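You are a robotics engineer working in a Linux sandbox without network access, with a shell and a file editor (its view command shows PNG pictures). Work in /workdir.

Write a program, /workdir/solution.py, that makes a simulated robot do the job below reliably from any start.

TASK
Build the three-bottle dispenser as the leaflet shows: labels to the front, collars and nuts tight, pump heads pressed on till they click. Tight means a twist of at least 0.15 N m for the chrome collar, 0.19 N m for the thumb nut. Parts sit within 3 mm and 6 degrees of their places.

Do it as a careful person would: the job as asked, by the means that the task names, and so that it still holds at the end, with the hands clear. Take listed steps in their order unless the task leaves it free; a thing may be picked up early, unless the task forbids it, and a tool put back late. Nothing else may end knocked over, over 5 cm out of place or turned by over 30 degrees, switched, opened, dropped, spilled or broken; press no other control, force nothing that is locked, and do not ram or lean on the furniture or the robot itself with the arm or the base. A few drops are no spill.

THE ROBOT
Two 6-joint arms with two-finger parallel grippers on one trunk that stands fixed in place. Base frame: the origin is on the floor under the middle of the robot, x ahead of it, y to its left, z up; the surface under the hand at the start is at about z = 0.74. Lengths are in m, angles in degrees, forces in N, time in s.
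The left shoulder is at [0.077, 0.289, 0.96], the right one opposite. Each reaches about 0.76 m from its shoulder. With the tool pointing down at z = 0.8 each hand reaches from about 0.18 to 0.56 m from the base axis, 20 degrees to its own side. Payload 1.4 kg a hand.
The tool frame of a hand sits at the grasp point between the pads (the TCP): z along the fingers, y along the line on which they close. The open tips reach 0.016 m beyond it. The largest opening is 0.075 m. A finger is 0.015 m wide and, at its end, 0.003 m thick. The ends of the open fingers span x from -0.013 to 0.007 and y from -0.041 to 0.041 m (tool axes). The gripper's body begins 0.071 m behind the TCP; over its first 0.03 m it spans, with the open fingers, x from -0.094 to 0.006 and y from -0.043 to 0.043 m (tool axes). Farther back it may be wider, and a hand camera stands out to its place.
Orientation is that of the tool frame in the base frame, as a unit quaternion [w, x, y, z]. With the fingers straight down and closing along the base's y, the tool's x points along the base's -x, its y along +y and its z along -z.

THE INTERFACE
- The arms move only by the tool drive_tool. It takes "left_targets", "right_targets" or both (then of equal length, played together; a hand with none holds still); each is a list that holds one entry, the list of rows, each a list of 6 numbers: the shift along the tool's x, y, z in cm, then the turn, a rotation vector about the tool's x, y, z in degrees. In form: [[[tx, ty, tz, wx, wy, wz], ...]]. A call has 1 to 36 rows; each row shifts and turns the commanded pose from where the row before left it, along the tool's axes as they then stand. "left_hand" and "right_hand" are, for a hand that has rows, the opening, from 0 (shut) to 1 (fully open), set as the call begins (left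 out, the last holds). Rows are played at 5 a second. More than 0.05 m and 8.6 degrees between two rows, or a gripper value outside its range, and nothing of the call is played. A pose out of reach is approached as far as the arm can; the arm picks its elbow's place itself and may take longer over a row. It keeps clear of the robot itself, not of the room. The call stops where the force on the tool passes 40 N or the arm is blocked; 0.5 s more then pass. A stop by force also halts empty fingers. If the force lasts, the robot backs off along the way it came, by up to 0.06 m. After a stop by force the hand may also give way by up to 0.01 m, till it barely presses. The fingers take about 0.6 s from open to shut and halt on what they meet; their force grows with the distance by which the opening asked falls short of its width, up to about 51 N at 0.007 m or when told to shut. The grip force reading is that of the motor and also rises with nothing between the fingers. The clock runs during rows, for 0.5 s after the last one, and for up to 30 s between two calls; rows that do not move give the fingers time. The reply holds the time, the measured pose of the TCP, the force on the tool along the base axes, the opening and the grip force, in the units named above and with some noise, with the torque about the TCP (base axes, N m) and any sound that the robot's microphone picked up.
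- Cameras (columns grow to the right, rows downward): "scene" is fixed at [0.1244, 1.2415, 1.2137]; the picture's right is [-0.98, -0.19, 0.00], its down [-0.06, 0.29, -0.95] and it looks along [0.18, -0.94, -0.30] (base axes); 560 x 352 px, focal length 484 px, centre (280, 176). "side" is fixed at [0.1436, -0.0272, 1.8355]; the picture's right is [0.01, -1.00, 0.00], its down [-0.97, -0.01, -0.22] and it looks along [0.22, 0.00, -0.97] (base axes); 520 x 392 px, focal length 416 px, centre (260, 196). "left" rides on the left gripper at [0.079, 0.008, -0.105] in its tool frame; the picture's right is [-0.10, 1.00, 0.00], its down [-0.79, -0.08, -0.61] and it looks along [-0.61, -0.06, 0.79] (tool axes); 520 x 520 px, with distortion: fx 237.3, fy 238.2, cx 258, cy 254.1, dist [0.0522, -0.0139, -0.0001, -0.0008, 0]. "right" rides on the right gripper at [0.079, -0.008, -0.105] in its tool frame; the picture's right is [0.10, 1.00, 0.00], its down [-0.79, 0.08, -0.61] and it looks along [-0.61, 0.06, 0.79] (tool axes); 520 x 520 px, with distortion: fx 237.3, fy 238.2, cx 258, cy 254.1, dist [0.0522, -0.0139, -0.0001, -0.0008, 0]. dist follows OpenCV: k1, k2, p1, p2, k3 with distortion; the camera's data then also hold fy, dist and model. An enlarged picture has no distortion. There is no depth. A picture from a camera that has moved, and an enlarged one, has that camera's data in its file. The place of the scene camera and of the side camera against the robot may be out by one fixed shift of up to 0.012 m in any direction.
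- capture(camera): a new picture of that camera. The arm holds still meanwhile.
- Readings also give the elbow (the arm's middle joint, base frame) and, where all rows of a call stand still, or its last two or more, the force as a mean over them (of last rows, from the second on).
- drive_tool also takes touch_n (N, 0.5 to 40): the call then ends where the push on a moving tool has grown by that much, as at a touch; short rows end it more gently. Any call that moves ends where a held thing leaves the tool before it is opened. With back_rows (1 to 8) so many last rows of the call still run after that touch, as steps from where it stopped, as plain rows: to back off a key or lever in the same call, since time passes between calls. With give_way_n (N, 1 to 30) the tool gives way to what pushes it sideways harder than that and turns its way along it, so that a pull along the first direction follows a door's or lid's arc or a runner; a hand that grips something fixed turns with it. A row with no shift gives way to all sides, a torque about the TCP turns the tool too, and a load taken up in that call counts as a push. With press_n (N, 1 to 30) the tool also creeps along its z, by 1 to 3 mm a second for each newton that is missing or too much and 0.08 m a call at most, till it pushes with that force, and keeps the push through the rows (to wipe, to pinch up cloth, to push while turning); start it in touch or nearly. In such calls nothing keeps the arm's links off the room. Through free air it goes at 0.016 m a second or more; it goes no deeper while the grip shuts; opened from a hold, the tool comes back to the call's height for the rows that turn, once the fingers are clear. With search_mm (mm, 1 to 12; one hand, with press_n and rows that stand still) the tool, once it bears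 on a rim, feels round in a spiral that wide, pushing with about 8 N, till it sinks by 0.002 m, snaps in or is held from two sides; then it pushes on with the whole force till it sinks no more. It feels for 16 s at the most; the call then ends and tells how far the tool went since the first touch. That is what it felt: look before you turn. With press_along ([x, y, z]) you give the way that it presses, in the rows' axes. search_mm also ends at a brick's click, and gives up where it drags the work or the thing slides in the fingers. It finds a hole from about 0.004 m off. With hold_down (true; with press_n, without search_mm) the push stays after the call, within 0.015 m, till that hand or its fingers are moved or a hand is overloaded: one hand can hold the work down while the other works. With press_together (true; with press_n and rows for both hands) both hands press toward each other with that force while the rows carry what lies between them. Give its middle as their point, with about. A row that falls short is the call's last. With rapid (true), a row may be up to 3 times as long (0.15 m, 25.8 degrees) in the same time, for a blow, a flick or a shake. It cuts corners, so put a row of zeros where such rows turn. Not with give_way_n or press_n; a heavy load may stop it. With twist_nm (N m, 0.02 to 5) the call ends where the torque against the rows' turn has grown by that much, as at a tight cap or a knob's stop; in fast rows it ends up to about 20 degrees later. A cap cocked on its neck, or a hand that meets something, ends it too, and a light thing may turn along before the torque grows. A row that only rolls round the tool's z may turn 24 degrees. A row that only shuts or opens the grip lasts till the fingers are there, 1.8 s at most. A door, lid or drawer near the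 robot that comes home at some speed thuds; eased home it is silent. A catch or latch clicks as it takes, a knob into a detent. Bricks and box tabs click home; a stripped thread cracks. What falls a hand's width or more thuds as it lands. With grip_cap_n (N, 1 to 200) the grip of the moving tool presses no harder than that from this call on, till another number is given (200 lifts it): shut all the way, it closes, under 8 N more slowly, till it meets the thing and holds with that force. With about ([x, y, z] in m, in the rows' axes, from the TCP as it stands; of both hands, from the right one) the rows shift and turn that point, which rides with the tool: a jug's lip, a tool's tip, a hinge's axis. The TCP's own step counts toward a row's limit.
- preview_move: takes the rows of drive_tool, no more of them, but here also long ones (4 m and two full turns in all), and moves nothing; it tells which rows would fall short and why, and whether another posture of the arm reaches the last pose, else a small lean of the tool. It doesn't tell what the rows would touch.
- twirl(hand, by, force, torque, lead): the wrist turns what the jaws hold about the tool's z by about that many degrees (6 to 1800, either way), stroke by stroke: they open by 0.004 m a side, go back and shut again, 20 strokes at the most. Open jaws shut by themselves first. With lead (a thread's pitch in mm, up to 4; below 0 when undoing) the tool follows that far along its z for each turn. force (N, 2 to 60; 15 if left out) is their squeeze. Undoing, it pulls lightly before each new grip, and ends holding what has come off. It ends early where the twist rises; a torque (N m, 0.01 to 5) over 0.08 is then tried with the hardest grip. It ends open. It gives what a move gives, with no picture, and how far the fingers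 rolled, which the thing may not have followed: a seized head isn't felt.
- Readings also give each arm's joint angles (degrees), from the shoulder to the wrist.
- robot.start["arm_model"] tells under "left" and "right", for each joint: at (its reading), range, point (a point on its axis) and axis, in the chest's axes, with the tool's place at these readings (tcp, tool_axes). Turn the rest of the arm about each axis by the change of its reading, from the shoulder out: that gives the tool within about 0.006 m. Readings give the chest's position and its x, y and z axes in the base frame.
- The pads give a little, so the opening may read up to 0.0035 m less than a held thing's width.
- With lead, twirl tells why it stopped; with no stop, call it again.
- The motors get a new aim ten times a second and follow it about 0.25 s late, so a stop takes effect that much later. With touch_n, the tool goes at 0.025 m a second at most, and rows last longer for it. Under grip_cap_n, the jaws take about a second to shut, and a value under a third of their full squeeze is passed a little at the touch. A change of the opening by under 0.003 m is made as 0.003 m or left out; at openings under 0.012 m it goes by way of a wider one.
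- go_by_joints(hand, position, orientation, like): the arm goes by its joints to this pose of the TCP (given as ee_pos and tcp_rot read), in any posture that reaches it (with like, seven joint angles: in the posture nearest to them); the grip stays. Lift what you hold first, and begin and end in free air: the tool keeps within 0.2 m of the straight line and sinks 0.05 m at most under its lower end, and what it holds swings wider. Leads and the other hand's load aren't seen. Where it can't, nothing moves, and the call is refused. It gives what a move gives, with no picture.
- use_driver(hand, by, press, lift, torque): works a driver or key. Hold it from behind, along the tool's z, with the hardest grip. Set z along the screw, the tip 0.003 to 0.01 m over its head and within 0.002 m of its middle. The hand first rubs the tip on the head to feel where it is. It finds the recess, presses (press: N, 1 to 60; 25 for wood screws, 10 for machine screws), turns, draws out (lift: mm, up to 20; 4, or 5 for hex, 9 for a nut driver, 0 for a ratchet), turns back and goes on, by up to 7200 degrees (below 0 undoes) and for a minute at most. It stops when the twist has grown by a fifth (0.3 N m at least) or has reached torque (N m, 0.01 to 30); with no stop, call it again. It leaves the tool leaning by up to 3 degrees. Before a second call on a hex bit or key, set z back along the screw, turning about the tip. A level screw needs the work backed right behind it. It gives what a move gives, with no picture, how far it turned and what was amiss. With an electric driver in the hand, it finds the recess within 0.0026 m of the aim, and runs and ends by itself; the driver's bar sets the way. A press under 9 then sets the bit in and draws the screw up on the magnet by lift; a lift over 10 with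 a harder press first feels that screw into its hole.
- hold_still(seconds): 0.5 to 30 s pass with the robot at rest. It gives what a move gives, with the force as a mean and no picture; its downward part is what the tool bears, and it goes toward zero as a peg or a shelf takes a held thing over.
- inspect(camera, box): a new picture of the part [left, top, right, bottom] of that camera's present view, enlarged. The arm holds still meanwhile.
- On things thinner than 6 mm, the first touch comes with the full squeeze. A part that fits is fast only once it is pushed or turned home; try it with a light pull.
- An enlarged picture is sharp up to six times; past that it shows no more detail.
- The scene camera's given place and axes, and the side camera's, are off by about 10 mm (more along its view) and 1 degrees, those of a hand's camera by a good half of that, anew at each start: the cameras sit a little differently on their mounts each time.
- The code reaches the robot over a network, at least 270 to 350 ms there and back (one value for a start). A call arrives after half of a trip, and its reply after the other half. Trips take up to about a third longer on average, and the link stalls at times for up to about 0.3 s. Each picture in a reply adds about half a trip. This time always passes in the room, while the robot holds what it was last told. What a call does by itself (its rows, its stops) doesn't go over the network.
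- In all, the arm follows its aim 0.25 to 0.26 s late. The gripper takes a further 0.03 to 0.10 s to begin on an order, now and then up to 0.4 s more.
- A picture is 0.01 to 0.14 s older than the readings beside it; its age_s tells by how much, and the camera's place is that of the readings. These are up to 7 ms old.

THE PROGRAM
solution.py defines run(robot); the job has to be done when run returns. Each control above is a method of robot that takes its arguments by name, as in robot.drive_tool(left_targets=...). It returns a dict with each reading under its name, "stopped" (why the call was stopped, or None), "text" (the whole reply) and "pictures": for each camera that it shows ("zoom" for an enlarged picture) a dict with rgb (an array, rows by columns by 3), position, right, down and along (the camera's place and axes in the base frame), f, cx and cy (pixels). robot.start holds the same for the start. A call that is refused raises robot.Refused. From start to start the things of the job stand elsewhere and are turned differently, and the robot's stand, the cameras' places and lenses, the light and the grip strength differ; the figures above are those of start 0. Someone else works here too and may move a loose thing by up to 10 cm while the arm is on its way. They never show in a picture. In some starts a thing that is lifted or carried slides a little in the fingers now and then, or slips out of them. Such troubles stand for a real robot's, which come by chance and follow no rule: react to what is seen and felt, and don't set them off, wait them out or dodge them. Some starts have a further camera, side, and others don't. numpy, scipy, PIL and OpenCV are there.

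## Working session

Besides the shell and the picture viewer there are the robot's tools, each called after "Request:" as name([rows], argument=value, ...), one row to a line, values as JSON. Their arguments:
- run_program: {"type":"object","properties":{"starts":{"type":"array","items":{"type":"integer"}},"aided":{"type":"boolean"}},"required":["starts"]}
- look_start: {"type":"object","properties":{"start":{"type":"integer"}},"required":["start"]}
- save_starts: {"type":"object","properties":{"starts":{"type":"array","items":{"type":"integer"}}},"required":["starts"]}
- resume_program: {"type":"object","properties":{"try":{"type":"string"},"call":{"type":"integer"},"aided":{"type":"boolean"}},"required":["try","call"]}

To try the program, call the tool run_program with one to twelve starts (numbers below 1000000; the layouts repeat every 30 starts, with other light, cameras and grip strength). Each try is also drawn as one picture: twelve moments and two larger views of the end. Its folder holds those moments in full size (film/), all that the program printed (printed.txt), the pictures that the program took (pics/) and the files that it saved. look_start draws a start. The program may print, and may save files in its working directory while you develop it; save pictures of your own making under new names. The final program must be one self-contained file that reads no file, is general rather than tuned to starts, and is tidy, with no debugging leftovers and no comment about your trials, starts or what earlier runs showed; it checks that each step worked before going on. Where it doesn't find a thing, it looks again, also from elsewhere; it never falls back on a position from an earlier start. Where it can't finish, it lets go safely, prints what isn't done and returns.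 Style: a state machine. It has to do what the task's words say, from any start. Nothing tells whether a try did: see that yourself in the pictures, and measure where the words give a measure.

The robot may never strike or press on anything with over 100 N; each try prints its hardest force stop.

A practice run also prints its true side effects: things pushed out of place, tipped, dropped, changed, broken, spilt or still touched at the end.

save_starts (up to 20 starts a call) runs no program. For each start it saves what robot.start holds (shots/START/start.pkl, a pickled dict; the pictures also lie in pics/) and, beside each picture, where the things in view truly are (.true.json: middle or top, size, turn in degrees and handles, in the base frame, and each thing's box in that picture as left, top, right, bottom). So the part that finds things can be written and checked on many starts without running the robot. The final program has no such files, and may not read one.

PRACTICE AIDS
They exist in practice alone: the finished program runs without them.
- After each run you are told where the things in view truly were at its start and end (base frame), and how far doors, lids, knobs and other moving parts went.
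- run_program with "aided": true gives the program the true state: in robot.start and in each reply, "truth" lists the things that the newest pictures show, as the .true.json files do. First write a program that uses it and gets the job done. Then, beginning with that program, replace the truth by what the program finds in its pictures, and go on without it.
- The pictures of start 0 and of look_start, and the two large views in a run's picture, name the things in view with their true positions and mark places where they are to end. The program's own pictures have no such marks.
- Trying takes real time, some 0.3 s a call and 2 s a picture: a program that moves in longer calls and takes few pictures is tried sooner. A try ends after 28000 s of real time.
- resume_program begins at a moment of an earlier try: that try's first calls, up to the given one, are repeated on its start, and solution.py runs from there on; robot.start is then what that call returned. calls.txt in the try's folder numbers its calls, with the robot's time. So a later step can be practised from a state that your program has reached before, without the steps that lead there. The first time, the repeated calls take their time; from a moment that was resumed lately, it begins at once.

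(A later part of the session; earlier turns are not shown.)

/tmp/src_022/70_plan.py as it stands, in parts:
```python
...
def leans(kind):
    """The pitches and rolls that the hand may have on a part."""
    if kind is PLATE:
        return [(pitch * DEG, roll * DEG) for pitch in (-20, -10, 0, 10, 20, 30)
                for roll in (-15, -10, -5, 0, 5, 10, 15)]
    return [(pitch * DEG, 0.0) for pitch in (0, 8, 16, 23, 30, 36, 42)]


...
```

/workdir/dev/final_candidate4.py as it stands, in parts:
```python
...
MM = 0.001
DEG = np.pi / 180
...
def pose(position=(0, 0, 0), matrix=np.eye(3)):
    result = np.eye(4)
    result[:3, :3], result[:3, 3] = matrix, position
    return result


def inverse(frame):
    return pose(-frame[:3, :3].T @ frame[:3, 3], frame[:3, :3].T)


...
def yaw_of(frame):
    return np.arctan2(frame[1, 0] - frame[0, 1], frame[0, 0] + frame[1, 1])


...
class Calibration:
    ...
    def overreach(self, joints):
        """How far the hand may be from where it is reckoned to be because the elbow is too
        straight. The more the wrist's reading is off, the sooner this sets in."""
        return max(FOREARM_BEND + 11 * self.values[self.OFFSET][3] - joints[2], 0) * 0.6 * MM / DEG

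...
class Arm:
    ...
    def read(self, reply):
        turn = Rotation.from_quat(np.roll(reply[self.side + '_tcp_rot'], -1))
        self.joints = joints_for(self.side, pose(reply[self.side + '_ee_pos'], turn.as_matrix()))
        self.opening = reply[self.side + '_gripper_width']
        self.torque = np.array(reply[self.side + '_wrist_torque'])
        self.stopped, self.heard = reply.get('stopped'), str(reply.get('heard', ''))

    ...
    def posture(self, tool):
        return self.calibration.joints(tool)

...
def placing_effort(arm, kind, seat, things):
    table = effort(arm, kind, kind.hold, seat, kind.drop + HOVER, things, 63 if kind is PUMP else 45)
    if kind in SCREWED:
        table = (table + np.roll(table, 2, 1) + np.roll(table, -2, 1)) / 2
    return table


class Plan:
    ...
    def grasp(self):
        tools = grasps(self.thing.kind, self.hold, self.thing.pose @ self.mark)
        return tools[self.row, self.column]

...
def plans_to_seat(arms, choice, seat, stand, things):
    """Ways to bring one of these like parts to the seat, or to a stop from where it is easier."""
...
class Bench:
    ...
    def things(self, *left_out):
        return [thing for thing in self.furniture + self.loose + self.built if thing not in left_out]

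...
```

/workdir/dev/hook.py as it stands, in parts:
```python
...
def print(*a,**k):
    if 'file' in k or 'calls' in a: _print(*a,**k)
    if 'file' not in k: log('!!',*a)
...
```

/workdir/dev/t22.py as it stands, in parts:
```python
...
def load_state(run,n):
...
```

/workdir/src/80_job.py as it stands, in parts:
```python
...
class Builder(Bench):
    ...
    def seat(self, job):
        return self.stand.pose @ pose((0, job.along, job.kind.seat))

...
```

```bash
cd /workdir && awk '/== approach @362/{p=1} p{print; n++} n>75{exit}' runs/042_start55/dev.log | cut -c1-200; grep -n "def distance" -A4 src/10_geometry.py; grep -n "def overreach" -A12 src/40_kinematics.py; cat src/20_shapes.py | sed -n '/^def plate_shape/,$p'
```

```text
== approach @362 910s real985 plate 0 left pitch/roll [30.  0.] az0 STOPOVER cost22.7
 #363 922s r n32 [ 254.1 -414.7 -218.5] open=1 F [ 0.8 -0.5  0.6] T [0.0, 0.02, 0.06] w74.9 f0   
 #364 928s l n24 [-219.3 -150.6  252.6] open=0.44 F [-0.7  0.   0.7] T [0.0, 0.03, 0.04] w33.1 f0   
  v365 plate q0.87 n216 sh0.93 d [ 0.3  1.  -0.7  0.   0.   0.2] at [109.5 302.   11. ] tilt0.0 yaw1.4 vs truth [-10.   23.3  -1. ] yaw 1 (tilt 0)
== grip @365 928s real995 plate 0
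 #366 932s l n11 [11.8  4.7 26.4]  F [-0.1  0.   0.6] T [0.01, 0.0, 0.0] w33.1 f0   
  v367 plate q0.91 n191 sh0.78 d [-0.1  0.1  0.1  0.  -0.5  0. ] at [109.4 302.1  11.1] tilt0.5 yaw1.5 vs truth [-10.1  23.5  -0.9] yaw 1 (tilt 0)
 #368 935s l n5 [0. 0. 0.] grip=200 open=0 F [-2.1 -0.6  2.1] T [0.0, 0.05, 0.07] w27.6 f52   
== lift @368 935s real999 plate 0
 #369 936s l n5 [-10.1  -0.5 -17.4]  F [ 2.3  0.1 -2.1] T [-0.03, -0.02, 0.04] w27.4 f52   
  v370 plate q0.91 n189 sh0.78 d [ 0.9 -0.1  0.2  0.1 -0.3 -0.2] at [109.9 301.   23.5] tilt0.6 yaw0.9 vs truth [-8.6 22.4  1.5] yaw 2 (tilt 0)
== bring @370 936s real1003 plate 0
 #371 943s l n23 [201.1 -17.3 -91.9]  F [-0.5 -0.3  0.4] T [-0.09, -0.01, 0.01] w27.2 f52   
== align @371 943s real1011 plate 0
  v372 plate q0.85 n175 sh0.77 d [ 0.1 -0.1 -0.2  1.7 -2.6  0.2] at [-101.4  226.2   23.6] tilt3.1 yaw32.5 vs truth [-8.9 17.2  1.6] yaw 1 (tilt 3)
== insert @372 943s real1012 plate 0
 #373 948s l n18 [0. 0. 0.] press=4 F [-1.5  0.2  3.1] T [-0.28, -0.2, -0.06] w27.0 f52   
  v374 plate q0.83 n176 sh0.80 d [ 0.2  0.6 -0.4 -0.8 -3.1 -0.8] at [-97.3 225.6  16.9] tilt6.3 yaw31.6 vs truth [-8.8 17.7  8.9] yaw 2 (tilt 6)
 #375 953s l n16 [0. 0. 0.] press=4 F [-1.9 -0.4  4.6] T [-0.03, -0.04, 0.01] w26.8 f52   
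  v376 plate q0.91 n194 sh0.80 d [ 0.1  0.5 -0.1  0.  -3.3 -0.3] at [-96.3 225.5  13.7] tilt9.8 yaw31.2 vs truth [-7.8 17.7 13.7] yaw 1 (tilt 9)
 #377 957s l n14 [0. 0. 0.] press=4 F [-1.3 -0.4  4. ] T [-0.14, 0.04, 0.07] w26.6 f52   
  v378 plate q0.90 n192 sh0.80 d [-0.2  0.   0.1 -0.  -0.  -0.1] at [-96.7 226.2  13.4] tilt9.7 yaw31.2 vs truth [-8.3 18.4 13.4] yaw 1 (tilt 9)
 #379 974s l n5 [0. 0. 0.] press=8 search=3 F [-2.2 -0.8  8.2] T [0.08, 0.21, 0.09] w26.4 f52  {'the left tool went since the first touch': [0.0004, 0.0007, -0.0002]} 
 #380 978s l n14 [0. 0. 0.] press=4 F [-2.4  0.5  4. ] T [-0.03, 0.06, -0.04] w26.4 f52   
  v381 plate q0.89 n193 sh0.81 d [ 0.  -0.   0.1  0.1 -1.3 -0.4] at [-94.2 226.5  13.6] tilt10.6 yaw28.7 vs truth [-7.7 16.7 13.6] yaw 2 (tilt 10)
 #382 981s l n5 [0. 0. 0.] press=1 F [-1.4 -0.3  2.5] T [-0.03, 0.0, -0.05] w26.4 f52   
 #383 983s l n6 [ -5.5   0.2 -10.6]  F [-0.1 -0.3 -1.9] T [-0.04, -0.02, -0.02] w26.4 f52   
== align @383 983s real1106 plate 0
  v384 plate q0.89 n190 sh0.80 d [-0.5  0.   0.2 -0.   0.2  0.1] at [-95.8 226.9  24.6] tilt10.1 yaw29.0 vs truth [-8.3 17.1 14.6] yaw 2 (tilt 10)
 #385 986s l n6 [ 1.1 -0.6 -0.3]  F [-1.6  0.1 -0.7] T [-0.01, -0.03, -0.02] w26.4 f52   
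  v386 plate q0.87 n186 sh0.80 d [-0.  -0.1 -0.  -0.  -0.1 -0. ] at [-98.4 226.3  27. ] tilt0.6 yaw32.7 vs truth [-8.9 17.4  0. ] yaw 2 (tilt 0)
== insert @386 986s real1111 plate 0
 #387 991s l n19 [0. 0. 0.] press=4 F [-2.3  0.7  3.4] T [-0.26, -0.17, -0.04] w26.4 f52   
  v388 plate q0.89 n192 sh0.81 d [ 0.1 -0.  -0.1 -0.  -0.2 -0. ] at [-99.1 226.   22.6] tilt0.4 yaw32.8 vs truth [-8.6 18.1  0.6] yaw 2 (tilt 0)
 #389 996s l n18 [0. 0. 0.] press=4 F [-2.   0.6  3.9] T [-0.36, -0.26, -0.05] w26.4 f52   
  v390 plate q0.90 n194 sh0.81 d [ 0.  -0.  -0.  -0.1 -0.2  0. ] at [-98.9 225.3  22.2] tilt0.6 yaw32.7 vs truth [-9.4 17.4  1.2] yaw 2 (tilt 1)
 #391 1000s l n5 [0. 0. 0.] press=8 search=3 F [-1.4  0.3  7. ] T [-0.17, -0.07, -0.04] w26.2 f52 in row 5: it sank and bears again, or is held from two sides {'the left tool went since the first touc
 #392 1004s l n15 [0. 0. 0.] press=4 F [-1.1  0.2  3.8] T [-0.01, 0.07, 0.0] w26.2 f52   
  v393 plate q0.94 n212 sh0.84 d [ 0.3  0.2 -1.  -3.1 -3.3 -0.3] at [-97.7 223.9  12.2] tilt5.6 yaw32.4 vs truth [-8.1 16.  12.2] yaw 1 (tilt 6)
 #394 1008s l n14 [0. 0. 0.] press=4 F [-0.7 -0.1  3.7] T [0.04, 0.07, -0.03] w26.2 f52   
  v395 plate q0.96 n215 sh0.84 d [-0.  -0.1  0.   0.   0.   0.1] at [-97.8 223.9  12.2] tilt5.6 yaw32.5 vs truth [-8.3 16.  12.2] yaw 1 (tilt 6)
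 #396 1011s l n5 [0. 0. 0.] press=1 F [-0.7  0.1  2.6] T [-0.01, 0.01, -0.03] w26.2 f52   
 #397 1013s l n6 [ -3.6   1.  -11.4]  F [ 0.   0.2 -2.4] T [-0.04, -0.01, -0.02] w26.2 f52   
== align @397 1013s real1171 plate 0
  v398 plate q0.93 n210 sh0.84 d [-0.1  0.   0.  -0.   0.  -0. ] at [-99.  224.6  22.6] tilt5.4 yaw32.6 vs truth [-7.5 16.7 12.6] yaw 2 (tilt 5)
 #399 1015s l n5 [ 1.1 -0.5  2.8]  F [-1.6  0.5 -0.5] T [-0.03, -0.03, -0.02] w26.2 f52   
  v400 plate q0.92 n205 sh0.84 d [-0.1  0.1  0.1 -0.  -0.1  0. ] at [-97.8 223.3  25.1] tilt0.9 yaw32.3 vs truth [-8.3 16.5  2.1] yaw 1 (tilt 1)
== insert @400 1015s real1175 plate 0
 #401 1020s l n18 [0. 0. 0.] press=4 F [-0.5 -0.3  2.3] T [0.14, 0.2, 0.01] w25.3 f52   
  v402 plate q0.91 n214 sh0.88 d [-0.6  0.2 -1.4 -5.  -3.9  1.7] at [-103.6  226.8   11.8] tilt5.4 yaw34.2 vs truth [-8.2 15.7 11.8] yaw 1 (tilt 6)
 #403 1025s l n14 [0. 0. 0.] press=4 F [-0.4 -0.1  4.6] T [0.16, 0.16, 0.0] w25.3 f52   
  v404 plate q0.91 n212 sh0.88 d [-0.   0.1 -0.  -0.  -0.  -0. ] at [-103.4  226.9   12.2] tilt5.5 yaw34.2 vs truth [-7.9 15.9 12.2] yaw 1 (tilt 6)
 #405 1043s l n5 [0. 0. 0.] press=8 search=3 F [-0.6  0.1  7.7] T [0.31, 0.33, 0.06] w24.5 f52  {'the left tool went since the first touch': [0.0005, -0.0004, 0.0005]} 
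 #406 1046s l n14 [0. 0. 0.] press=4 F [1.7 0.9 4.3] T [0.29, 0.23, -0.05] w24.5 f52   
  v407 plate q0.94 n220 sh0.88 d [-1.2  0.1 -0.7 -2.6 -1.   2.2] at [-104.6  224.9   11.8] tilt5.7 yaw35.5 vs truth [-8.1 13.8 11.8] yaw 2 (tilt 5)
 #408 1051s l n14 [0. 0. 0.] press=4 F [1.7 0.8 4.3] T [0.27, 0.21, -0.01] w24.5 f52   
  v409 plate q0.92 n216 sh0.88 d [-0.2  0.   0.1 -0.   0.  -0. ] at [-104.8  224.8   11.8] tilt5.7 yaw35.5 vs truth [-8.3 13.8 11.8] yaw 2 (tilt 5)
!! insert: the plate does not go down
== recover @409 1051s real1255 plate 0
 #410 1053s l n4 [ -5.3   4.4 -16.8]  F [ 0.4  0.3 -0.7] T [0.04, -0.02, -0.01] w0.0 f40 in row 4: the held thing left the tool  
!! recover: the plate is not in the fingers
== recover @410 1053s real1259 plate 0
 #411 1055s l n2 [0. 0. 0.] grip=200 open=0.48 F [ 0.   0.1 -0.2] T [-0.01, -0.03, -0.02] w35.9 f0   
 #412 1057s l n6 [-11.4   7.5 -37.1]  F [-0.1  0.  -1. ] T [0.04, 0.0, -0.03] w35.9 f0   
== check_stand @412 1057s real1261 plate 0
 #413 1062s l n19 [ -82.9 -161.2 -183.4] open=1 F [ 1.9 -1.1  0.6] T [0.01, 0.03, 0.0] w75.0 f0   
  v414 STAND q0.72 n203 sh0.63 d [ 0.1  0.2  0.2  0.  -0.  -0. ] at [0.1 0.2 0.2] tilt0.0 yaw1.4 
== search @414 1062s real1264 plate 0
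 #415 1068s l n18 [148.1 197.4 101.8] open=1 F [ 0.2 -0.3  0.8] T [0.02, 0.0, 0.05] w75.0 f0   
  v416 found [('plate', '', 46, [404.0, 346.0], 0), ('plate', '', 29, [443.0, 298.0], 0), ('plate', '', 122, [406.0, 346.0], 6), ('plate', '', 58, [444.0, 297.0], 6), ('plate', '', 37, [428.0, 318.0],
  v416 plate q0.85 n196 sh0.87 d [-0.  0.  0.  0.  0.  0.] at [-106.7  230.5   10.4] tilt6.2 yaw37.0 vs truth [-7.4 17.4 10.4] yaw 1 (tilt 5)
 #417 1074s l n10 [ 21.    2.9 -25.6] open=1 F [-0.4 -0.2  0.8] T [0.02, 0.05, 0.0] w75.0 f0   
  v418 STAND q0.66 n126 sh0.41 d [-0.7  0.5 -0.6  0.1  0.1 -0. ] at [-0.6  0.5 -0.6] tilt0.1 yaw1.4 
 #420 1081s l n24 [-23.6 -87.3 -12.2] open=1 F [-0.  -0.4  0.7] T [0.01, -0.01, 0.06] w75.0 f0   
  v421 STAND q0.91 n32 sh0.08 d [ 0.2  1.1 -0.1  0.1  0.   0.1] at [ 0.2  1.1 -0.1] tilt0.1 yaw1.5 
 #423 1090s l n36 [ 54.  168.1  35.5] open=1 F [1.7 1.4 0.6] T [0.0, 0.01, 0.03] w75.0 f0   
86:def distance(a, b):
87-    """Distance between two poses, seen from above."""
88-    return np.hypot(*(a[:2, 3] - b[:2, 3]))
89-
90-
91:    def overreach(self, joints):
92-        """How far the hand may be from where it is reckoned to be because the elbow is too
93-        straight. The more the wrist's reading is off, the sooner this sets in."""
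94-        return max(FOREARM_BEND + 11 * self.values[self.OFFSET][3] - joints[2], 0) * 0.6 * MM / DEG
95-
96-    def moved_to(self, joints):
97-        """A copy for a look from this posture, where the play is unknown again."""
98-        moved, keep = copy.copy(self), np.ones(30)
99-        keep[self.PLAY] = 0
100-        moved.values, moved.posture = self.values * keep, joints
101-        moved.covariance = (self.covariance * np.outer(keep, keep)
102-                            + np.diag((1 - keep) * self.DOUBT ** 2))
103-        return moved
def plate_shape():
    shape = Shape(4).block((-25, 25), (-132, 132), (0, 4)).rectangle((-25, 25), (-132, 132), (4,))
    for y in POCKETS:
        shape.ring(18.7, 4, (0, y))
    for y in POSTS:
        shape.ring(4.6, 4, (0, y))
    return shape


STAND = stand_shape()
LABEL = np.mgrid[-22:-21, -13:14:3, 31:69:4].reshape(3, -1).T * MM
DECK = Shape(5).block((-200, 168), (-445, 445), (800, 864))
UNSEEN = Shape(5).block((165, 900), (-900, 900), (700, 860))    # the table, until it is surveyed
RACK = Shape(5).block((-18, 18), (-25, 25), (-6, 66))       # around one pump
CRADLE = Shape(5).block((-31, 31), (85, 95), (-12, -1)).block((-31, 31), (-95, -85), (-12, -1))
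EASEL = Shape(5)                                            # where the leaflet may lean
EASEL.solids.append(Solid(np.array(box_corners((170, 500), (-300, 300), (0,))
                                   + box_corners((330, 500), (-300, 300), (280,))) * MM))


def finger_solids(side):
    """One finger in the tool's frame, with its pad at y = 0."""
    levels = [(16, -5.5, 2.2), (-4, -26, 7), (-40, -66, 22), (-52, -100, 27), (-68, -100, 27)]
    slices = [box_corners((back, 6), (0, side * thick), (z,)) for z, back, thick in levels]
    return [Solid(np.array(a + b) * MM) for a, b in zip(slices, slices[1:])]


FINGERS = {side: finger_solids(side) for side in (-1, 1)}
PALM = box((-0.100, 0.010), (-0.048, 0.048), (-0.092, -0.058))
WRIST = Solid(np.vstack([circle_points(0.033, z, (-0.044, 0), 8) for z in (-0.092, -0.2)]))
CAMERA = box((0.068, 0.104), (-0.026, 0.026), (-0.138, -0.100))
EYE = np.array([0.079, 0, -0.105])
FINGERTIP = np.array([5.5, 0, 16]) * MM       # the corner that the hand's camera sees as the tip
GREY_PATCH = np.mgrid[-20:-19, -24:25:2, -105:-85:2].reshape(3, -1).T * MM      # on the palm
HAND_TINT = np.array([0.975, 1, 1.03])
FULL_OPENING = 0.075


def hand_solids(tool, opening):
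    """The fingers and the palm, as a list of (pose, solids)."""
    return [(tool, [PALM])] + [(tool @ pose((0, side * opening / 2, 0)), FINGERS[side])
                               for side in (-1, 1)]


FINGER_POINTS = {side: np.vstack([solid.surface(spacing * MM) for solid, spacing
                                  in zip(FINGERS[side], (4, 8, 14, 14))]) for side in (-1, 1)}
BODY_POINTS = np.vstack([solid.surface(16 * MM) for solid in (PALM, WRIST, CAMERA)])


def hand_points(opening):
    """Points all over the hand, in the tool's frame."""
    return np.vstack([BODY_POINTS] + [FINGER_POINTS[side] + (0, side * opening / 2, 0)
                                      for side in (-1, 1)])


OPEN_HAND = hand_points(FULL_OPENING)
```

```bash
cd /workdir && cat > dev/t68.py <<'EOF'
exec(open('/workdir/dev/t22.py').read().split("if __name__")[0])
def d(p):
    a=p.arm;g=p.grasp();t=p.goal@inverse(p.thing.pose)@g
    return '%s w%.0f lean %s %s c%.1f j3 %.0f/%.0f over %.0f/%.0f goal %s'%(a.side[0],p.hold.width/MM,p.hold.leans[p.row]/DEG,'seat' if p.seated else 'stop',p.cost,a.posture(g)[2]/DEG,a.posture(t)[2]/DEG,a.calibration.overreach(a.posture(g))/MM,a.calibration.overreach(a.posture(t))/MM,np.round(p.goal[:3,3],3))
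for a in sys.argv[1:]:
    run,n=a.split(':');b=load_state(run,int(n));job=b.job;seat=b.seat(job);choice=list(filter(job.takes,b.loose))
    print(run,n,job,'stand',np.round(b.stand.pose[:3,3],3),'yaw %.0f'%(yaw_of(b.stand.pose)/DEG),[np.round(t.pose[:3,3],3) for t in choice])
    for p in sorted(plans_to_seat(b.arms,choice,seat,b.stand,b.things()),key=lambda p:p.cost)[:10]:
        if p.cost<np.inf: print('   ',d(p))
    print('   placing',[round(placing_effort(arm,job.kind,seat,b.things(*choice)).min(),1) for arm in b.arms])
EOF
python3 dev/t68.py 042_start25:157 042_start20:260 042_start21:150 042_start55:162 042_start55:362 042_start55:428 042_start20:460 042_start21:315
python3 - <<'EOF'
import json,glob
for s in range(30):
    fs=glob.glob('/workdir/shots/%d/pics/*.true.json'%s)+glob.glob('/workdir/shots/%d/*.true.json'%s)
    if not fs: print(s,'none');continue
    th={}
    for f in fs:
        j=json.load(open(f))
        L=j if isinstance(j,list) else j.get('things',j)
        for t in L: th.setdefault(t['name'],t)
    if s==0: print(list(th)); print(list(th.values())[0])
    print(s,{k[:10]:[round(x,2) for x in (v.get('middle') or v.get('top'))[:2]] for k,v in th.items() if any(w in k for w in ('stand','rack','plate','holder','base'))})
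EOF
```

```text
042_start25 157 pump at 62 mm stand [0.51 0.12 0.74] yaw 1 [array([ 0.64, -0.23,  0.75]), array([ 0.64, -0.14,  0.74]), array([ 0.64, -0.18,  0.74])]
   placing [np.float64(0.9), np.float64(2.1)]
042_start20 260 pump at 62 mm stand [0.48 0.06 0.74] yaw -4 [array([ 0.58, -0.3 ,  0.75]), array([ 0.59, -0.2 ,  0.75]), array([ 0.59, -0.25,  0.75])]
   placing [np.float64(0.9), np.float64(1.8)]
042_start21 150 pump at 62 mm stand [0.47 0.13 0.74] yaw -1 [array([ 0.6 , -0.12,  0.75]), array([ 0.6 , -0.17,  0.75]), array([ 0.6 , -0.22,  0.75])]
   placing [np.float64(0.7), np.float64(2.2)]
042_start55 162 pump at 62 mm stand [0.52 0.12 0.74] yaw 1 [array([ 0.66, -0.18,  0.75]), array([ 0.65, -0.13,  0.75]), array([ 0.66, -0.23,  0.75])]
   placing [np.float64(0.9), np.float64(2.1)]
042_start55 362 plate at 0 mm stand [0.52 0.12 0.74] yaw 1 [array([0.62, 0.42, 0.75])]
    l w26 lean [30.  0.] stop c23.0 j3 57/67 over 0/0 goal [0.6  0.42 0.75]
    l w26 lean [30.  0.] stop c25.0 j3 48/60 over 0/0 goal [0.6  0.42 0.75]
   placing [np.float64(6.3), np.float64(inf)]
042_start55 428 plate at 0 mm stand [0.52 0.12 0.74] yaw 1 [array([0.41, 0.34, 0.75])]
    l w50 lean [10.  7.] seat c7.5 j3 118/56 over 0/0 goal [0.52 0.12 0.83]
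    l w26 lean [30.  0.] stop c23.9 j3 136/60 over 0/0 goal [0.6  0.42 0.75]
    l w26 lean [30.  0.] stop c25.7 j3 126/67 over 0/0 goal [0.6  0.42 0.75]
   placing [np.float64(6.3), np.float64(inf)]
042_start20 460 plate at 0 mm stand [0.48 0.06 0.74] yaw -4 [array([0.61, 0.36, 0.75])]
    l w50 lean [10.  7.] seat c18.6 j3 72/88 over 13/4 goal [0.48 0.06 0.83]
    l w26 lean [30.  0.] stop c19.9 j3 97/103 over 0/0 goal [0.59 0.36 0.75]
    l w26 lean [30.  0.] stop c21.3 j3 92/98 over 1/0 goal [0.59 0.36 0.75]
   placing [np.float64(6.9), np.float64(7.8)]
042_start21 315 plate at 0 mm stand [0.47 0.13 0.74] yaw -1 [array([0.58, 0.43, 0.75])]
    l w50 lean [-10.   4.] seat c7.6 j3 56/74 over 0/0 goal [0.47 0.13 0.83]
    l w26 lean [20.  0.] stop c9.1 j3 64/74 over 0/0 goal [0.56 0.43 0.75]
    l w26 lean [30.  0.] stop c9.4 j3 74/82 over 0/0 goal [0.56 0.43 0.75]
   placing [np.float64(4.4), np.float64(inf)]
['square shampoo bottle', 'white pump', 'square body wash bottle', 'square hand soap bottle', 'locking plate', 'chrome collar', 'pump head', 'thumb nut', 'dispenser stand']
{'name': 'square shampoo bottle', 'centre': [0.364, 0.335, 0.789], 'size': [0.044, 0.044, 0.098], 'yaw': -71.0, 'tilt': 0, 'foot_top_z': [0.74, 0.838], 'box': [111, 194, 124, 206]}Traceback (most recent call last):
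  File "<stdin>", line 11, in <module>
TypeError: 'NoneType' object is not subscriptable
```

```bash
cd /workdir && awk '/== approach @460/{p=1} p{print; n++} /== approach @544/{exit}' runs/042_start20/dev.log | cut -c1-190
```

```text
== approach @460 1207s real1316 plate 0 left pitch/roll [10.  7.] az-90 seat cost18.8
 #461 1213s l n24 [347.5  52.9  81.9] open=0.853 F [-0.1 -0.4  0.7] T [0.03, 0.0, 0.02] w64.1 f0   
  v462 plate q0.91 n202 sh0.83 d [17.4 -4.5  0.1  0.   0.  -0.4] at [122.7 300.   11.2] tilt0.0 yaw-5.0 
== grip @462 1213s real1320 plate 0
 #463 1217s l n12 [ 4.   8.4 26.3]  F [-0.4 -0.4  0.7] T [0.0, 0.02, 0.03] w64.1 f0   
  v464 plate q0.89 n198 sh0.83 d [ 2.  -0.3  0.3  0.   0.6 -0.2] at [124.7 299.9  11.5] tilt0.6 yaw-5.1 
 #465 1220s l n11 [ 0.3  2.3 -0.1]  F [ 0.2 -0.1  0.7] T [0.0, 0.02, 0.06] w64.1 f0   
 #466 1222s l n5 [0. 0. 0.] grip=200 open=0 F [-0.8 -0.5  1.3] T [0.0, 0.09, 0.02] w49.0 f52   
== lift @466 1222s real1327 plate 0
 #467 1224s l n5 [ -1.9   5.1 -18.7]  F [ 1.2  0.  -1.7] T [0.01, -0.01, 0.04] w49.0 f52   
  v468 plate q0.87 n180 sh0.78 d [-0.6  0.9 -0.1  0.  -0.4  0.2] at [124.6 300.6  24.9] tilt0.7 yaw-5.0 
== bring @468 1224s real1331 plate 0
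 #469 1232s l n32 [-353.7  -74.   -69.1]  F [-0.   0.1 -0.2] T [0.02, 0.02, 0.02] w49.0 f52   
== align @469 1232s real1342 plate 0
  v470 plate q0.87 n181 sh0.78 d [-0.1  0.3 -0.4 -0.2  0.   0.1] at [ -3.6   1.8 141.1] tilt0.5 yaw-4.1 
 #471 1234s l n4 [-1.2  3.4  2.3]  F [-2.2  1.2 -1.4] T [0.02, 0.01, 0.0] w49.0 f52   
  v472 plate q0.87 n182 sh0.78 d [-0.1 -0.9 -0.3 -0.  -0.6 -0. ] at [  2.6  -2.5 137.9] tilt1.1 yaw-4.2 
 #473 1237s l n4 [ 2.3 -2.7  0.4]  F [-2.2  1.2 -1.5] T [-0.03, -0.04, 0.03] w49.0 f52   
  v474 plate q0.86 n180 sh0.79 d [-0.  -0.2 -0.1 -0.  -0.   0. ] at [ -0.9  -0.7 137.5] tilt0.1 yaw-4.6 
 #475 1239s l n4 [1.1 0.6 0.9]  F [-2.2  1.2 -1.5] T [0.0, -0.05, 0.01] w49.0 f52   
  v476 plate q0.85 n178 sh0.79 d [ 0.  0. -0. -0.  0.  0.] at [  0.    0.1 136.5] tilt0.2 yaw-4.6 
== insert @476 1239s real1353 plate 0
 #477 1245s l n25 [0. 0. 0.] press=4 F [-0.7  0.4  0.9] T [-0.08, 0.05, -0.03] w49.0 f52   
  v478 plate q0.87 n127 sh0.55 d [ 0.2  0.6  0.4 -4.7 -0.2 -0.1] at [-0.7  0.7 99.2] tilt4.4 yaw-4.8 
 #479 1249s l n12 [0. 0. 0.] press=4 F [-1.2  0.3  4.2] T [-0.03, 0.04, -0.01] w49.0 f52   
  v480 plate q0.89 n130 sh0.55 d [-0.   0.   0.1 -0.  -0.3  0. ] at [-0.6  0.9 99.6] tilt4.4 yaw-4.8 
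== release @480 1249s real1376 plate 0
 #481 1251s l n2 [0. 0. 0.] grip=200 open=0.8 F [-0.9  0.3  1.3] T [0.04, 0.01, -0.02] w60.0 f0   
 #482 1253s l n6 [ -8.1   8.9 -37.8]  F [ 0.2 -0.1 -1. ] T [-0.04, -0.03, -0.01] w60.0 f0   
== verify @482 1253s real1380 plate 0
  v483 STAND q0.00 n0 sh0.00 d [0. 0. 0. 0. 0. 0.] at [ 0.7  4.4 -1.2] tilt0.5 yaw-4.0 
  v484 plate q0.61 n114 sh0.70 d [-0.6  1.5 10.1 -2.3  0.1 -0.2] at [ -0.7   1.4 102.1] tilt2.3 yaw-4.6 
 #485 1259s l n17 [-21.3 -45.3 -59.7] open=1 F [-0.1 -0.3  0.9] T [-0.01, 0.01, -0.02] w75.1 f0   
  v486 STAND q0.63 n115 sh0.41 d [-0.3  1.4 -0.5  0.1  0.1  0.2] at [-0.4  1.4 -0.5] tilt0.1 yaw-4.1 
  v487 plate q0.48 n76 sh0.59 d [-0.7  1.2  5.2 -0.3 -0.3  1.4] at [-0.8  1.1 97.2] tilt0.4 yaw-3.0 
 #488 1265s l n23 [ 17.6 -11.  -20.7] open=1 F [-0.1 -0.4  0.9] T [-0.01, 0.0, 0.0] w75.1 f0   
  v489 STAND q0.65 n186 sh0.65 d [ 0.2  1.7 -0.1  0.1  0.   0.1] at [ 0.1  1.8 -0.1] tilt0.1 yaw-4.3 
  v490 plate q0.34 n62 sh0.69 d [ 1.  -0.5  0.3 -0.2 -0.1  0.4] at [ 1.  -0.4 92.3] tilt0.3 yaw-4.0 
!! verify: the plate does not sit right
== recover @490 1265s real1391 plate 0
 #491 1268s l n2 [0. 0. 0.] grip=200 open=0.8 F [-1.   0.6 -0.1] T [-0.02, -0.01, 0.03] w60.0 f0   
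 #492 1270s l n6 [-20.2  -8.8 -32.4]  F [-1.3  1.1 -0.7] T [0.0, 0.0, 0.01] w60.0 f0   
== check_stand @492 1270s real1393 plate 0
 #493 1276s l n23 [-21.2  23.2  33.9] open=1 F [-0.5 -0.1  0.7] T [0.04, 0.03, 0.03] w75.1 f0   
  v494 STAND q0.57 n128 sh0.50 d [-0.8  0.5 -0.4  0.   0.1  0.1] at [-0.9  0.4 -0.4] tilt0.1 yaw-4.3 
  v495 plate q0.82 n146 sh0.67 d [-0.1  1.3  8.1 -5.  -1.6 -0.8] at [ -0.2   1.3 100.1] tilt5.2 yaw-5.1 
== search @495 1276s real1398 plate 0
== choose @495 1276s real1398 plate 0
== preview @495 1276s real1401 plate 0
 #496 1284s l n17 [14.3 57.7 69. ] open=0.853 F [-0.  -0.3  0.5] T [0.02, -0.01, 0.02] w64.1 f0   
  v497 STAND q0.96 n22 sh0.07 d [ 0.1 -1.2  0.2 -0.1 -0.1 -0.3] at [ 0.2 -1.2  0.2] tilt0.1 yaw-4.6 
== approach @497 1284s real1405 plate 0 left pitch/roll [20.  7.] az-90 seat cost16.6
 #498 1287s l n9 [ 19.6 -11.4  25.7] open=0.853 F [-0.3  0.1  0.7] T [0.03, 0.0, 0.02] w64.1 f0   
  v499 plate q0.91 n158 sh0.65 d [-1.  -0.8 -0.5  0.   0.   0.5] at [-1.1  0.5 99.6] tilt5.2 yaw-4.6 
== grip @499 1287s real1407 plate 0
 #500 1290s l n11 [10.3 -8.8 21.7]  F [-0.4 -0.1  0.4] T [0.03, 0.03, -0.01] w64.1 f0   
  v501 plate q0.98 n164 sh0.63 d [ 0.5  0.2 -0.   0.2 -0.5  0. ] at [-0.7  0.7 99.5] tilt5.2 yaw-4.6 
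 #502 1293s l n5 [0. 0. 0.] grip=200 open=0 F [0.1 0.  1.1] T [0.03, 0.01, -0.03] w49.6 f52   
== lift @502 1293s real1414 plate 0
 #503 1295s l n5 [ -9.    6.  -16.9]  F [ 0.4 -0.5 -1.8] T [0.03, -0.05, -0.05] w49.6 f51   
  v504 plate q0.84 n171 sh0.76 d [-0.7 -0.1 -0.4  0.  -0.6  0.1] at [ -0.6  -0.  114.2] tilt5.5 yaw-4.6 
== bring @504 1295s real1419 plate 0
 #505 1298s l n10 [-10.8   8.5 -13.5]  F [-0.1 -0.2 -0.3] T [0.0, 0.02, 0.04] w49.6 f52   
== align @505 1298s real1424 plate 0
  v506 plate q0.85 n182 sh0.80 d [-0.1  0.   0.1  0.1  0.1  0.1] at [ -1.3  -0.4 140.7] tilt0.4 yaw-4.3 
!! align: the stand is not where it was
== recover @506 1298s real1425 plate 0
 #507 1300s l n3 [-3.8  2.4 -8.9]  F [-1.  -0.  -1.4] T [0.02, -0.02, -0.01] w49.6 f52   
  v508 plate q0.86 n183 sh0.80 d [-0.   0.   0.   0.  -0.1  0. ] at [  1.   -0.7 148.5] tilt0.2 yaw-4.2 
== bring @508 1300s real1428 plate 0
 #509 1303s l n8 [ 4.5 -1.4  9.6]  F [-0.6  0.2 -0.2] T [0.01, 0.0, 0.04] w49.3 f52   
== align @509 1303s real1432 plate 0
  v510 plate q0.86 n182 sh0.79 d [ 0. -0. -0. -0.  0.  0.] at [  0.4   0.4 139.7] tilt0.2 yaw-4.2 
!! align: the stand is not where it was
== recover @510 1303s real1433 plate 0
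 #511 1305s l n3 [-3.8  2.4 -8.9]  F [-1.   0.1 -1.6] T [0.02, -0.02, 0.01] w49.3 f51   
  v512 plate q0.85 n180 sh0.79 d [-0.   0.   0.   0.   0.   0.1] at [  2.6  -0.5 146.6] tilt0.3 yaw-4.1 
== bring @512 1305s real1437 plate 0
!! bring: no clear way for the left hand
== recover @512 1305s real1437 plate 0
 #513 1307s l n3 [-3.8  2.5 -8.9]  F [-0.1 -0.1 -1.7] T [0.04, 0.0, 0.01] w49.3 f52   
  v514 plate q0.85 n180 sh0.79 d [-0.  0.  0. -0. -0.  0.] at [  2.1  -0.  154.8] tilt0.2 yaw-4.1 
== bring @514 1307s real1440 plate 0
!! bring: no clear way for the left hand
== recover @514 1307s real1440 plate 0
 #515 1309s l n2 [0. 0. 0.] grip=200 open=0.8 F [ 0.9 -0.5 -0.9] T [0.02, 0.04, 0.04] w60.3 f0   
 #516 1311s l n7 [-16.   10.9 -37.1]  F [-0.8  0.1 -0.8] T [0.03, -0.04, 0.02] w60.3 f0   
== check_stand @516 1311s real1444 plate 0
 #517 1316s l n17 [ -1.8 -71.4 -37.4] open=1 F [ 0.9 -1.1  0.7] T [0.01, 0.0, 0.03] w75.1 f0   
  v518 STAND q0.60 n135 sh0.51 d [-0.2  0.7  0.2 -0.   0.   0.1] at [-0.3  0.7  0.2] tilt0.0 yaw-4.2 
  v519 plate q0.80 n133 sh0.62 d [-2.4  1.4  1.4 -0.1 -2.9  0.2] at [-2.5  1.3 93.4] tilt2.9 yaw-4.2 
== search @519 1316s real1448 plate 0
== choose @519 1316s real1448 plate 0
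== preview @519 1316s real1451 plate 0
 #520 1326s l n32 [-22.2  -5.5  66.5] open=0.853 F [-0.1 -0.3  0.8] T [0.0, 0.0, -0.01] w64.1 f0   
  v521 STAND q0.86 n133 sh0.51 d [-0.2  1.   1.7 -0.1  0.   0.1] at [-0.3  0.9  1.7] tilt0.1 yaw-4.3 
== approach @521 1326s real1457 plate 0 left pitch/roll [-10.  -4.] az90 seat cost13.5
 #522 1330s l n9 [-9.9 15.5 37.9] open=0.853 F [-0.9  0.   0.5] T [0.08, 0.0, -0.02] w64.1 f0   
  v523 plate q0.85 n140 sh0.62 d [ 2.2 -2.2 -3.8  0.   0.  -0.1] at [-0.1 -0.7 89.6] tilt2.9 yaw-4.3 
== grip @523 1330s real1459 plate 0
 #524 1333s l n11 [-3.5  3.5 26.7]  F [0.  0.1 0.8] T [0.04, -0.01, 0.03] w64.1 f0   
  v525 plate q0.86 n119 sh0.52 d [ 0.3 -0.3 -1.   0.2  0.4 -0. ] at [ 0.1 -1.  88.6] tilt2.5 yaw-4.3 
 #526 1337s l n11 [-1.3  1.1  3.2]  F [-0.  -0.1  0.7] T [0.0, -0.01, 0.02] w64.1 f0   
 #527 1339s l n5 [0. 0. 0.] grip=200 open=0 F [-1.1  0.5  3. ] T [0.05, -0.03, -0.01] w49.3 f52   
== lift @527 1339s real1468 plate 0
 #528 1341s l n5 [  3.9  -4.5 -18.7]  F [ 0.1 -0.3 -1.9] T [0.0, -0.05, 0.03] w49.3 f52   
  v529 plate q0.80 n101 sh0.47 d [-0.4 -0.3  0.5 -0.6  2.9 -0.1] at [ -0.7  -1.2 103.4] tilt0.7 yaw-4.5 
== bring @529 1341s real1473 plate 0
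 #530 1344s l n9 [  4.7  -7.2 -29.7]  F [ 0.1 -0.2 -0.7] T [0.05, -0.02, 0.04] w49.3 f52   
== align @530 1344s real1479 plate 0
  v531 plate q0.79 n124 sh0.59 d [ 0.   0.1  0.2 -0.  -0.2  0.1] at [ -1.8   1.9 139. ] tilt0.5 yaw-4.4 
 #532 1348s l n4 [ 1.3 -1.6  1.6]  F [-1.1  0.3 -0.6] T [0.05, 0.01, -0.01] w49.3 f52   
  v533 plate q0.82 n129 sh0.59 d [-0.  -0.   0.1  0.1  0.2  0. ] at [ -1.    0.5 137.1] tilt0.3 yaw-4.4 
 #534 1351s l n4 [ 0.2 -0.7  1.1]  F [-2.   0.5 -1.1] T [0.03, -0.01, -0.01] w49.3 f52   
  v535 plate q0.83 n130 sh0.59 d [-0.   0.   0.  -0.   0.1  0. ] at [ -1.2   0.4 136.5] tilt0.5 yaw-4.4 
 #536 1353s l n4 [ 0.1 -0.9  1.1]  F [-0.3  0.3 -0.7] T [-0.01, -0.01, 0.0] w49.3 f52   
  v537 plate q0.87 n136 sh0.59 d [ 0.1 -0.  -0.   0.1  0.7 -0. ] at [  2.1  -1.4 135.1] tilt0.5 yaw-4.5 
 #538 1355s l n4 [-1.1  2.4  0.1]  F [ 1.9 -0.9 -1.1] T [-0.01, 0.0, 0.0] w49.3 f52   
== insert @538 1355s real1499 plate 0
 #539 1360s l n24 [0. 0. 0.] press=4 F [-0.4  0.7  2. ] T [0.08, 0.06, -0.02] w49.3 f52   
  v540 plate q0.83 n95 sh0.43 d [-0.3 -0.5 -0.1  1.  -1.6  0.3] at [-0.7 -2.4 89.6] tilt1.5 yaw-4.4 
== release @540 1360s real1512 plate 0
 #541 1362s l n2 [0. 0. 0.] grip=200 open=0.8 F [-1.3  0.5  0.3] T [-0.03, 0.0, -0.02] w60.3 f0   
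 #542 1365s l n7 [  8.  -10.9 -38.1]  F [ 0.2 -0.2 -0.9] T [0.0, 0.0, 0.02] w60.3 f0   
== verify @542 1365s real1516 plate 0
  v543 STAND q0.92 n58 sh0.21 d [-0.8 -1.8  0.4 -0.2  0.  -0.1] at [-0.7 -1.9  0.4] tilt0.2 yaw-4.5 
  v544 plate q0.87 n149 sh0.64 d [ 0.2 -0.5  0.   0.2 -0.1  0.1] at [ 0.2 -0.5 92. ] tilt0.2 yaw-4.3 
== choose @544 1365s real1518 plate 0
== approach @544 1365s real1523 nut 116 left pitch/roll [42.  0.] az-75 seat cost4.8
```

```bash
cd /workdir && awk '/== approach @75/{p=1} p{print; n++} /== approach @129/{exit}' runs/042_start20/dev.log | cut -c1-190 | head -90
```

```text
== approach @75 206s real168 bottle 62 left pitch/roll [23.  0.] az0 seat cost0.7
 #76 212s l n13 [-67.9  -1.1  84.4] open=0.504 F [-0.2 -0.1  0.6] T [0.0, 0.03, 0.0] w38.0 f0   
  v77 bottle q0.76 n174 sh1.00 d [-2.3  2.5  0.5  0.   0.  -0.9] at [-141.   295.    -0.1] tilt0.0 yaw82.0 
== grip @77 212s real171 bottle 62
 #78 215s l n11 [ 7.8  5.3 22.4]  F [-0.1 -0.5  1.2] T [0.01, 0.01, 0.04] w38.0 f0   
  v79 bottle q0.72 n159 sh0.97 d [ 0.3 -0.1 -0.3  0.   0.  -0.1] at [-140.8  294.8   -0.3] tilt0.0 yaw81.9 
 #80 218s l n5 [0. 0. 0.] grip=200 open=0 F [-0.4 -0.7  1.9] T [0.02, 0.07, -0.02] w23.2 f52   
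== lift @80 218s real175 bottle 62
 #81 220s l n5 [ -8.4  -1.7 -17.8]  F [ 0.2 -0.1 -2.8] T [0.05, -0.02, 0.04] w23.2 f52   
  v82 bottle q0.89 n187 sh0.92 d [-0.1 -1.3 -0.4  0.6 -0.3  0.4] at [-140.4  294.1   16. ] tilt0.6 yaw82.2 
== bring @82 220s real177 bottle 62
 #83 226s l n24 [  29.6 -188.3  -15.2]  F [-0.3  0.2 -0.7] T [0.02, 0.0, 0.01] w23.2 f52   
== align @83 226s real183 bottle 62
  v84 STAND q0.72 n272 sh0.85 d [-1.3  1.9 -1.6  0.2  0.2  0. ] at [-1.5  1.8 -1.6] tilt0.3 yaw-4.3 
  v85 bottle q0.90 n188 sh0.92 d [-0.3 -0.1  0.2  0.2 -0.1 -0. ] at [-2.7 60.1 32.9] tilt0.3 yaw-4.3 
 #86 229s l n4 [-2.1  2.1  2.4]  F [-2.1  0.8 -1.8] T [0.03, 0.0, -0.01] w23.2 f52   
  v87 STAND q0.72 n262 sh0.82 d [-0.8  1.5 -1.3  0.2  0.2  0.1] at [-0.9  1.5 -1.3] tilt0.2 yaw-4.3 
  v88 bottle q0.89 n187 sh0.92 d [-0.1 -0.1  0.   0.  -0.1 -0.1] at [ 3.5 60.1 32.7] tilt0.4 yaw-4.4 
 #89 232s l n4 [ 3.1  1.4 -0.3]  F [ 1.4 -0.8 -1.5] T [-0.02, -0.01, 0.01] w23.2 f52   
  v90 STAND q0.71 n261 sh0.82 d [-0.6  1.1 -0.   0.1  0.1  0. ] at [-0.7  1.1 -0. ] tilt0.1 yaw-4.3 
  v91 bottle q0.93 n195 sh0.92 d [-0.  -0.   0.   0.   0.1 -0.1] at [-2.8 63.5 28.2] tilt0.6 yaw-4.4 
 #92 234s l n4 [-1.2 -0.9  1.5]  F [-1.1  0.5 -1.9] T [0.01, 0.0, 0.02] w23.2 f52   
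  v93 STAND q0.74 n270 sh0.82 d [-0.5  0.9 -0.8  0.1  0.1  0. ] at [-0.5  0.9 -0.8] tilt0.2 yaw-4.3 
  v94 bottle q0.89 n186 sh0.92 d [ 0.  0. -0.  0. -0.  0.] at [-1.5 63.1 28.9] tilt0.4 yaw-4.4 
 #95 237s l n4 [-0.3 -0.7  1.1]  F [ 1.3 -1.  -1.1] T [0.01, -0.02, 0.05] w23.2 f52   
== insert @95 237s real196 bottle 62
 #96 242s l n17 [0. 0. 0.] press=4 F [-0.7 -0.1  1.9] T [0.07, 0.04, 0.03] w23.2 f51   
  v97 bottle q0.88 n161 sh0.80 d [-0.1  0.   0.1  0.  -0.1 -0.1] at [ 0.4 61.4  5.6] tilt0.3 yaw-4.6 
== release @97 242s real201 bottle 62
 #98 243s l n2 [0. 0. 0.] grip=200 open=0.451 F [-1.   0.3 -0.5] T [0.01, -0.01, 0.02] w34.2 f0   
 #99 246s l n7 [-20.    0.4 -34.7]  F [ 0.4 -0.3 -1.1] T [0.0, -0.03, 0.06] w34.2 f0   
== verify @99 246s real203 bottle 62
  v100 STAND q0.69 n256 sh0.83 d [-0.5  0.8  0.1  0.1  0.1  0. ] at [-0.6  0.8  0.1] tilt0.1 yaw-4.3 
  v101 bottle q0.89 n182 sh0.88 d [ 0.4  0.1 -0.3 -0.  -0.3  0. ] at [ 0.4 62.2  5.7] tilt0.3 yaw-4.4 
== choose @101 246s real205 bottle 62
== read_label @101 246s real205 bottle 0
 #102 253s l n21 [ 17.3 339.1 -13.2] open=1 F [ 0.1 -0.2  0.9] T [-0.01, 0.05, 0.01] w75.1 f0   
  v103 bottle q0.68 n110 sh1.00 d [ 2.3  0.6 -0.4  0.   0.  -0. ] at [ 38.1 397.2  -0.9] tilt0.0 yaw-115.9 
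 #104 256s l n11 [-8.5  2.1 38.1] open=1 F [ 0.  -0.7  0.8] T [0.03, -0.01, 0.01] w75.1 f0   
  v105 bottle q0.75 n120 sh1.00 d [ 0.1 -0.9 -0.3  0.   0.   0. ] at [ 38.2 396.3  -1.3] tilt0.0 yaw-115.9 
 #106 260s l n10 [ -9.   19.1 -39.8] open=1 F [-0.5 -0.2  0.9] T [-0.03, 0.01, 0.03] w75.1 f0   
  v107 bottle q0.64 n103 sh1.00 d [-0.1  0.8 -0.2  0.   0.   0. ] at [ 38.  397.   -1.5] tilt0.0 yaw154.1 
 #108 264s l n9 [-7.9 17.3 13.4] open=1 F [ 0.3 -0.5  0.8] T [-0.02, 0.05, 0.02] w75.1 f0   
  v109 bottle q0.64 n103 sh1.00 d [ 0.4 -0.1 -0.1  0.   0.  -0.3] at [ 38.4 396.9  -1.6] tilt0.0 yaw153.8 
 #110 268s l n12 [ -5.  -70.8  15.2] open=1 F [-0.1 -0.3  0.5] T [-0.04, 0.03, 0.03] w75.1 f0   
  v111 bottle q0.73 n119 sh1.00 d [-0.3 -0.8  0.4  0.   0.   0.2] at [ 38.2 396.1  -1.1] tilt0.0 yaw154.1 
 #112 272s l n10 [  8.9  47.5 -15.8] open=1 F [-0.1 -0.4  0.7] T [-0.03, 0.0, 0.06] w75.1 f0   
  v113 bottle q0.76 n124 sh1.00 d [-0.4  0.4 -0.1  0.   0.  -0.3] at [ 37.8 396.4  -1.2] tilt0.0 yaw153.8 
!! read_label: the label of the orange bottle was not found
== recover @113 272s real224 bottle 0
 #114 274s l n2 [0. 0. 0.] grip=200 open=1 F [-0.2 -0.5  0.9] T [-0.02, 0.03, 0.02] w75.1 f0   
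 #115 276s l n6 [-30.6   8.9 -23.3]  F [ 0.  -0.1 -1. ] T [0.0, -0.05, 0.0] w75.1 f0   
== check_stand @115 276s real225 bottle 0
 #116 282s l n25 [ -65.  -424.    18.9] open=1 F [-0.7  0.2  0.4] T [0.01, 0.01, 0.02] w75.1 f0   
  v117 STAND q0.74 n279 sh0.85 d [-0.7  0.8 -0.7  0.1  0.1  0.1] at [-0.7  0.7 -0.7] tilt0.1 yaw-4.3 
== search @117 282s real230 bottle 0
 #118 288s l n24 [ 59.8 369.4  70.4] open=1 F [-0.3  0.2  0.7] T [-0.01, 0.05, 0.01] w75.1 f0   
  v119 found [('bottle', 'orange', 66, [552.0, 453.0], 0), ('bottle', 'orange', 29, [532.0, 449.0], 83), ('bottle', 'orange', 25, [527.0, 442.0], 89), ('bottle', 'orange', 15, [554.0, 464.0]
  v119 bottle q0.81 n112 sh0.85 d [-0.1 -0.1  0.1  0.   0.   0.3] at [ 39.4 395.4  -0.7] tilt0.0 yaw-115.6 
  v119 bottle q0.27 n35 sh0.80 d [-3.1  3.1 -1.5  0.   0.   2.2] at [ 57.7 409.2  -2.3] tilt0.0 yaw-113.6 
  v119 bottle q0.15 n16 sh0.67 d [ 1.1 -1.1 -0.1  0.   0.   0.1] at [ 48.2 417.4  -0.8] tilt0.0 yaw-115.8 
  v119 bottle q0.07 n9 sh0.83 d [-0.5 -1.  -0.9  0.   0.  -0.2] at [ 28.2 416.   -1.6] tilt0.0 yaw-116.1 
  v119 bottle q0.11 n16 sh0.90 d [ 0.2 -0.3 -0.   0.   0.  -0.1] at [ 16.7 402.7  -0.8] tilt0.0 yaw-116.0 
  v119 bottle q0.18 n28 sh0.94 d [0.9 1.4 1.5 0.  0.  0.9] at [ 18.7 386.    0.8] tilt0.0 yaw-115.0 
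  v119 bottle q0.17 n27 sh1.00 d [-0.8 -0.4 -0.5  0.   0.   2.2] at [ 31.2 372.   -1.2] tilt0.0 yaw-113.6 
  v119 bottle q0.17 n27 sh1.00 d [ 0.   0.1 -0.2  0.   0.  -1.1] at [ 50.5 374.   -1. ] tilt0.0 yaw-117.0 
  v119 bottle q0.17 n26 sh0.95 d [ 0.4 -0.8 -0.2  0.   0.   1.1] at [ 63.  387.1  -0.9] tilt0.0 yaw-114.8 
 #120 295s l n12 [-36.6  22.3 -49.5] open=1 F [-0.2 -0.4  0.9] T [-0.05, 0.01, 0.02] w75.1 f0   
  v121 STAND q0.00 n0 sh0.00 d [0. 0. 0. 0. 0. 0.] at [0. 0. 0.] tilt0.0 yaw-4.4 
 #123 302s l n23 [ 99.1 -17.2 -17.8] open=1 F [-0.3 -0.2  0.7] T [0.0, 0.05, 0.05] w75.1 f0   
  v124 STAND q0.00 n0 sh0.00 d [0. 0. 0. 0. 0. 0.] at [0. 0. 0.] tilt0.0 yaw-4.4 
 #126 311s l n36 [-54.7 117.6  26.1] open=1 F [-0.1 -0.2  0.6] T [-0.01, 0.04, 0.03] w75.1 f0   
 #127 312s l n3 [ 3.6 -1.9  4.3] open=1 F [-0.  -0.4  0.7] T [0.02, 0.06, 0.04] w75.1 f0   
  v128 STAND q0.70 n264 sh0.83 d [-2.   1.1 -1.8  0.2 -0.  -0.2] at [-2.1  1.  -1.8] tilt0.2 yaw-4.6 
  v122 found [('bottle', 'orange', 65, [549.0, 454.0], 0), ('bottle', 'orange', 20, [518.0, 445.0], 90), ('bottle', 'orange', 65, [549.0, 454.0], 0)]
  v125 found [('bottle', 'orange', 92, [550.0, 456.0], 0), ('bottle', 'orange', 52, [542.0, 431.0], 84), ('bottle', 'orange', 85, [550.0, 456.0], 0)]
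  v129 found [('bottle', 'orange', 48, [551.0, 454.0], 0), ('bottle', 'orange', 46, [551.0, 454.0], 0)]
  v122 bottle q0.74 n121 sh1.00 d [-2.5  0.9  0.1  0.   0.   0.1] at [ 37.  396.2  -0.6] tilt0.0 yaw-115.8 
  v125 bottle q0.71 n148 sh1.00 d [-1.6  2.   0.2  0.   0.   0.3] at [ 37.8 397.4  -0.5] tilt0.0 yaw-115.6 
  v129 bottle q0.83 n118 sh0.76 d [-0.4  0.6  0.9  0.   0.   0.1] at [ 39.1 396.    0.1] tilt0.0 yaw-115.8 
  v122 bottle q0.74 n121 sh1.00 d [ 0.  0. -0.  0.  0. -0.] at [ 36.9 396.1  -0.6] tilt0.0 yaw154.2 
  v125 bottle q0.70 n192 sh1.00 d [0.9 0.9 0.1 0.  0.  0.2] at [ 37.8 397.1  -0.5] tilt0.0 yaw154.4 
  v129 bottle q0.77 n101 sh0.79 d [ 2.2 -0.3  0.8  0.   0.   0. ] at [ 39.1 396.    0.2] tilt0.0 yaw154.2 
  v122 bottle q0.50 n85 sh0.97 d [ 0.1  0.  -0.3  0.1 -0.1 -0.1] at [  6.9 384.8  20.2] tilt90.2 yaw-175.3 
  v125 bottle q0.48 n77 sh0.93 d [ 4.2  0.9  1.8 -0.3 -0.2 -9.8] at [ 10.4 394.2  22.3] tilt90.2 yaw174.7 
  v129 bottle q0.24 n21 sh0.66 d [3.9 2.4 1.3 0.  0.9 2.6] at [ 10.9 385.3  22.7] tilt91.2 yaw-172.6 
  v122 bottle q0.74 n121 sh1.00 d [ 0.  0. -0.  0.  0. -0.] at [ 36.9 396.1  -0.6] tilt0.0 yaw154.2 
  v125 bottle q0.71 n194 sh1.00 d [0.9 0.8 0.1 0.  0.  0.2] at [ 37.7 397.   -0.5] tilt0.0 yaw154.4 
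  v129 bottle q0.77 n101 sh0.79 d [ 2.1 -0.3  0.9  0.   0.   0. ] at [ 39.  396.    0.3] tilt0.0 yaw154.2 
  v122 bottle q0.74 n121 sh1.00 d [-1.1 -1.7  0.   0.   0.  -0.2] at [ 37.  396.2  -0.6] tilt0.0 yaw-115.8 
```

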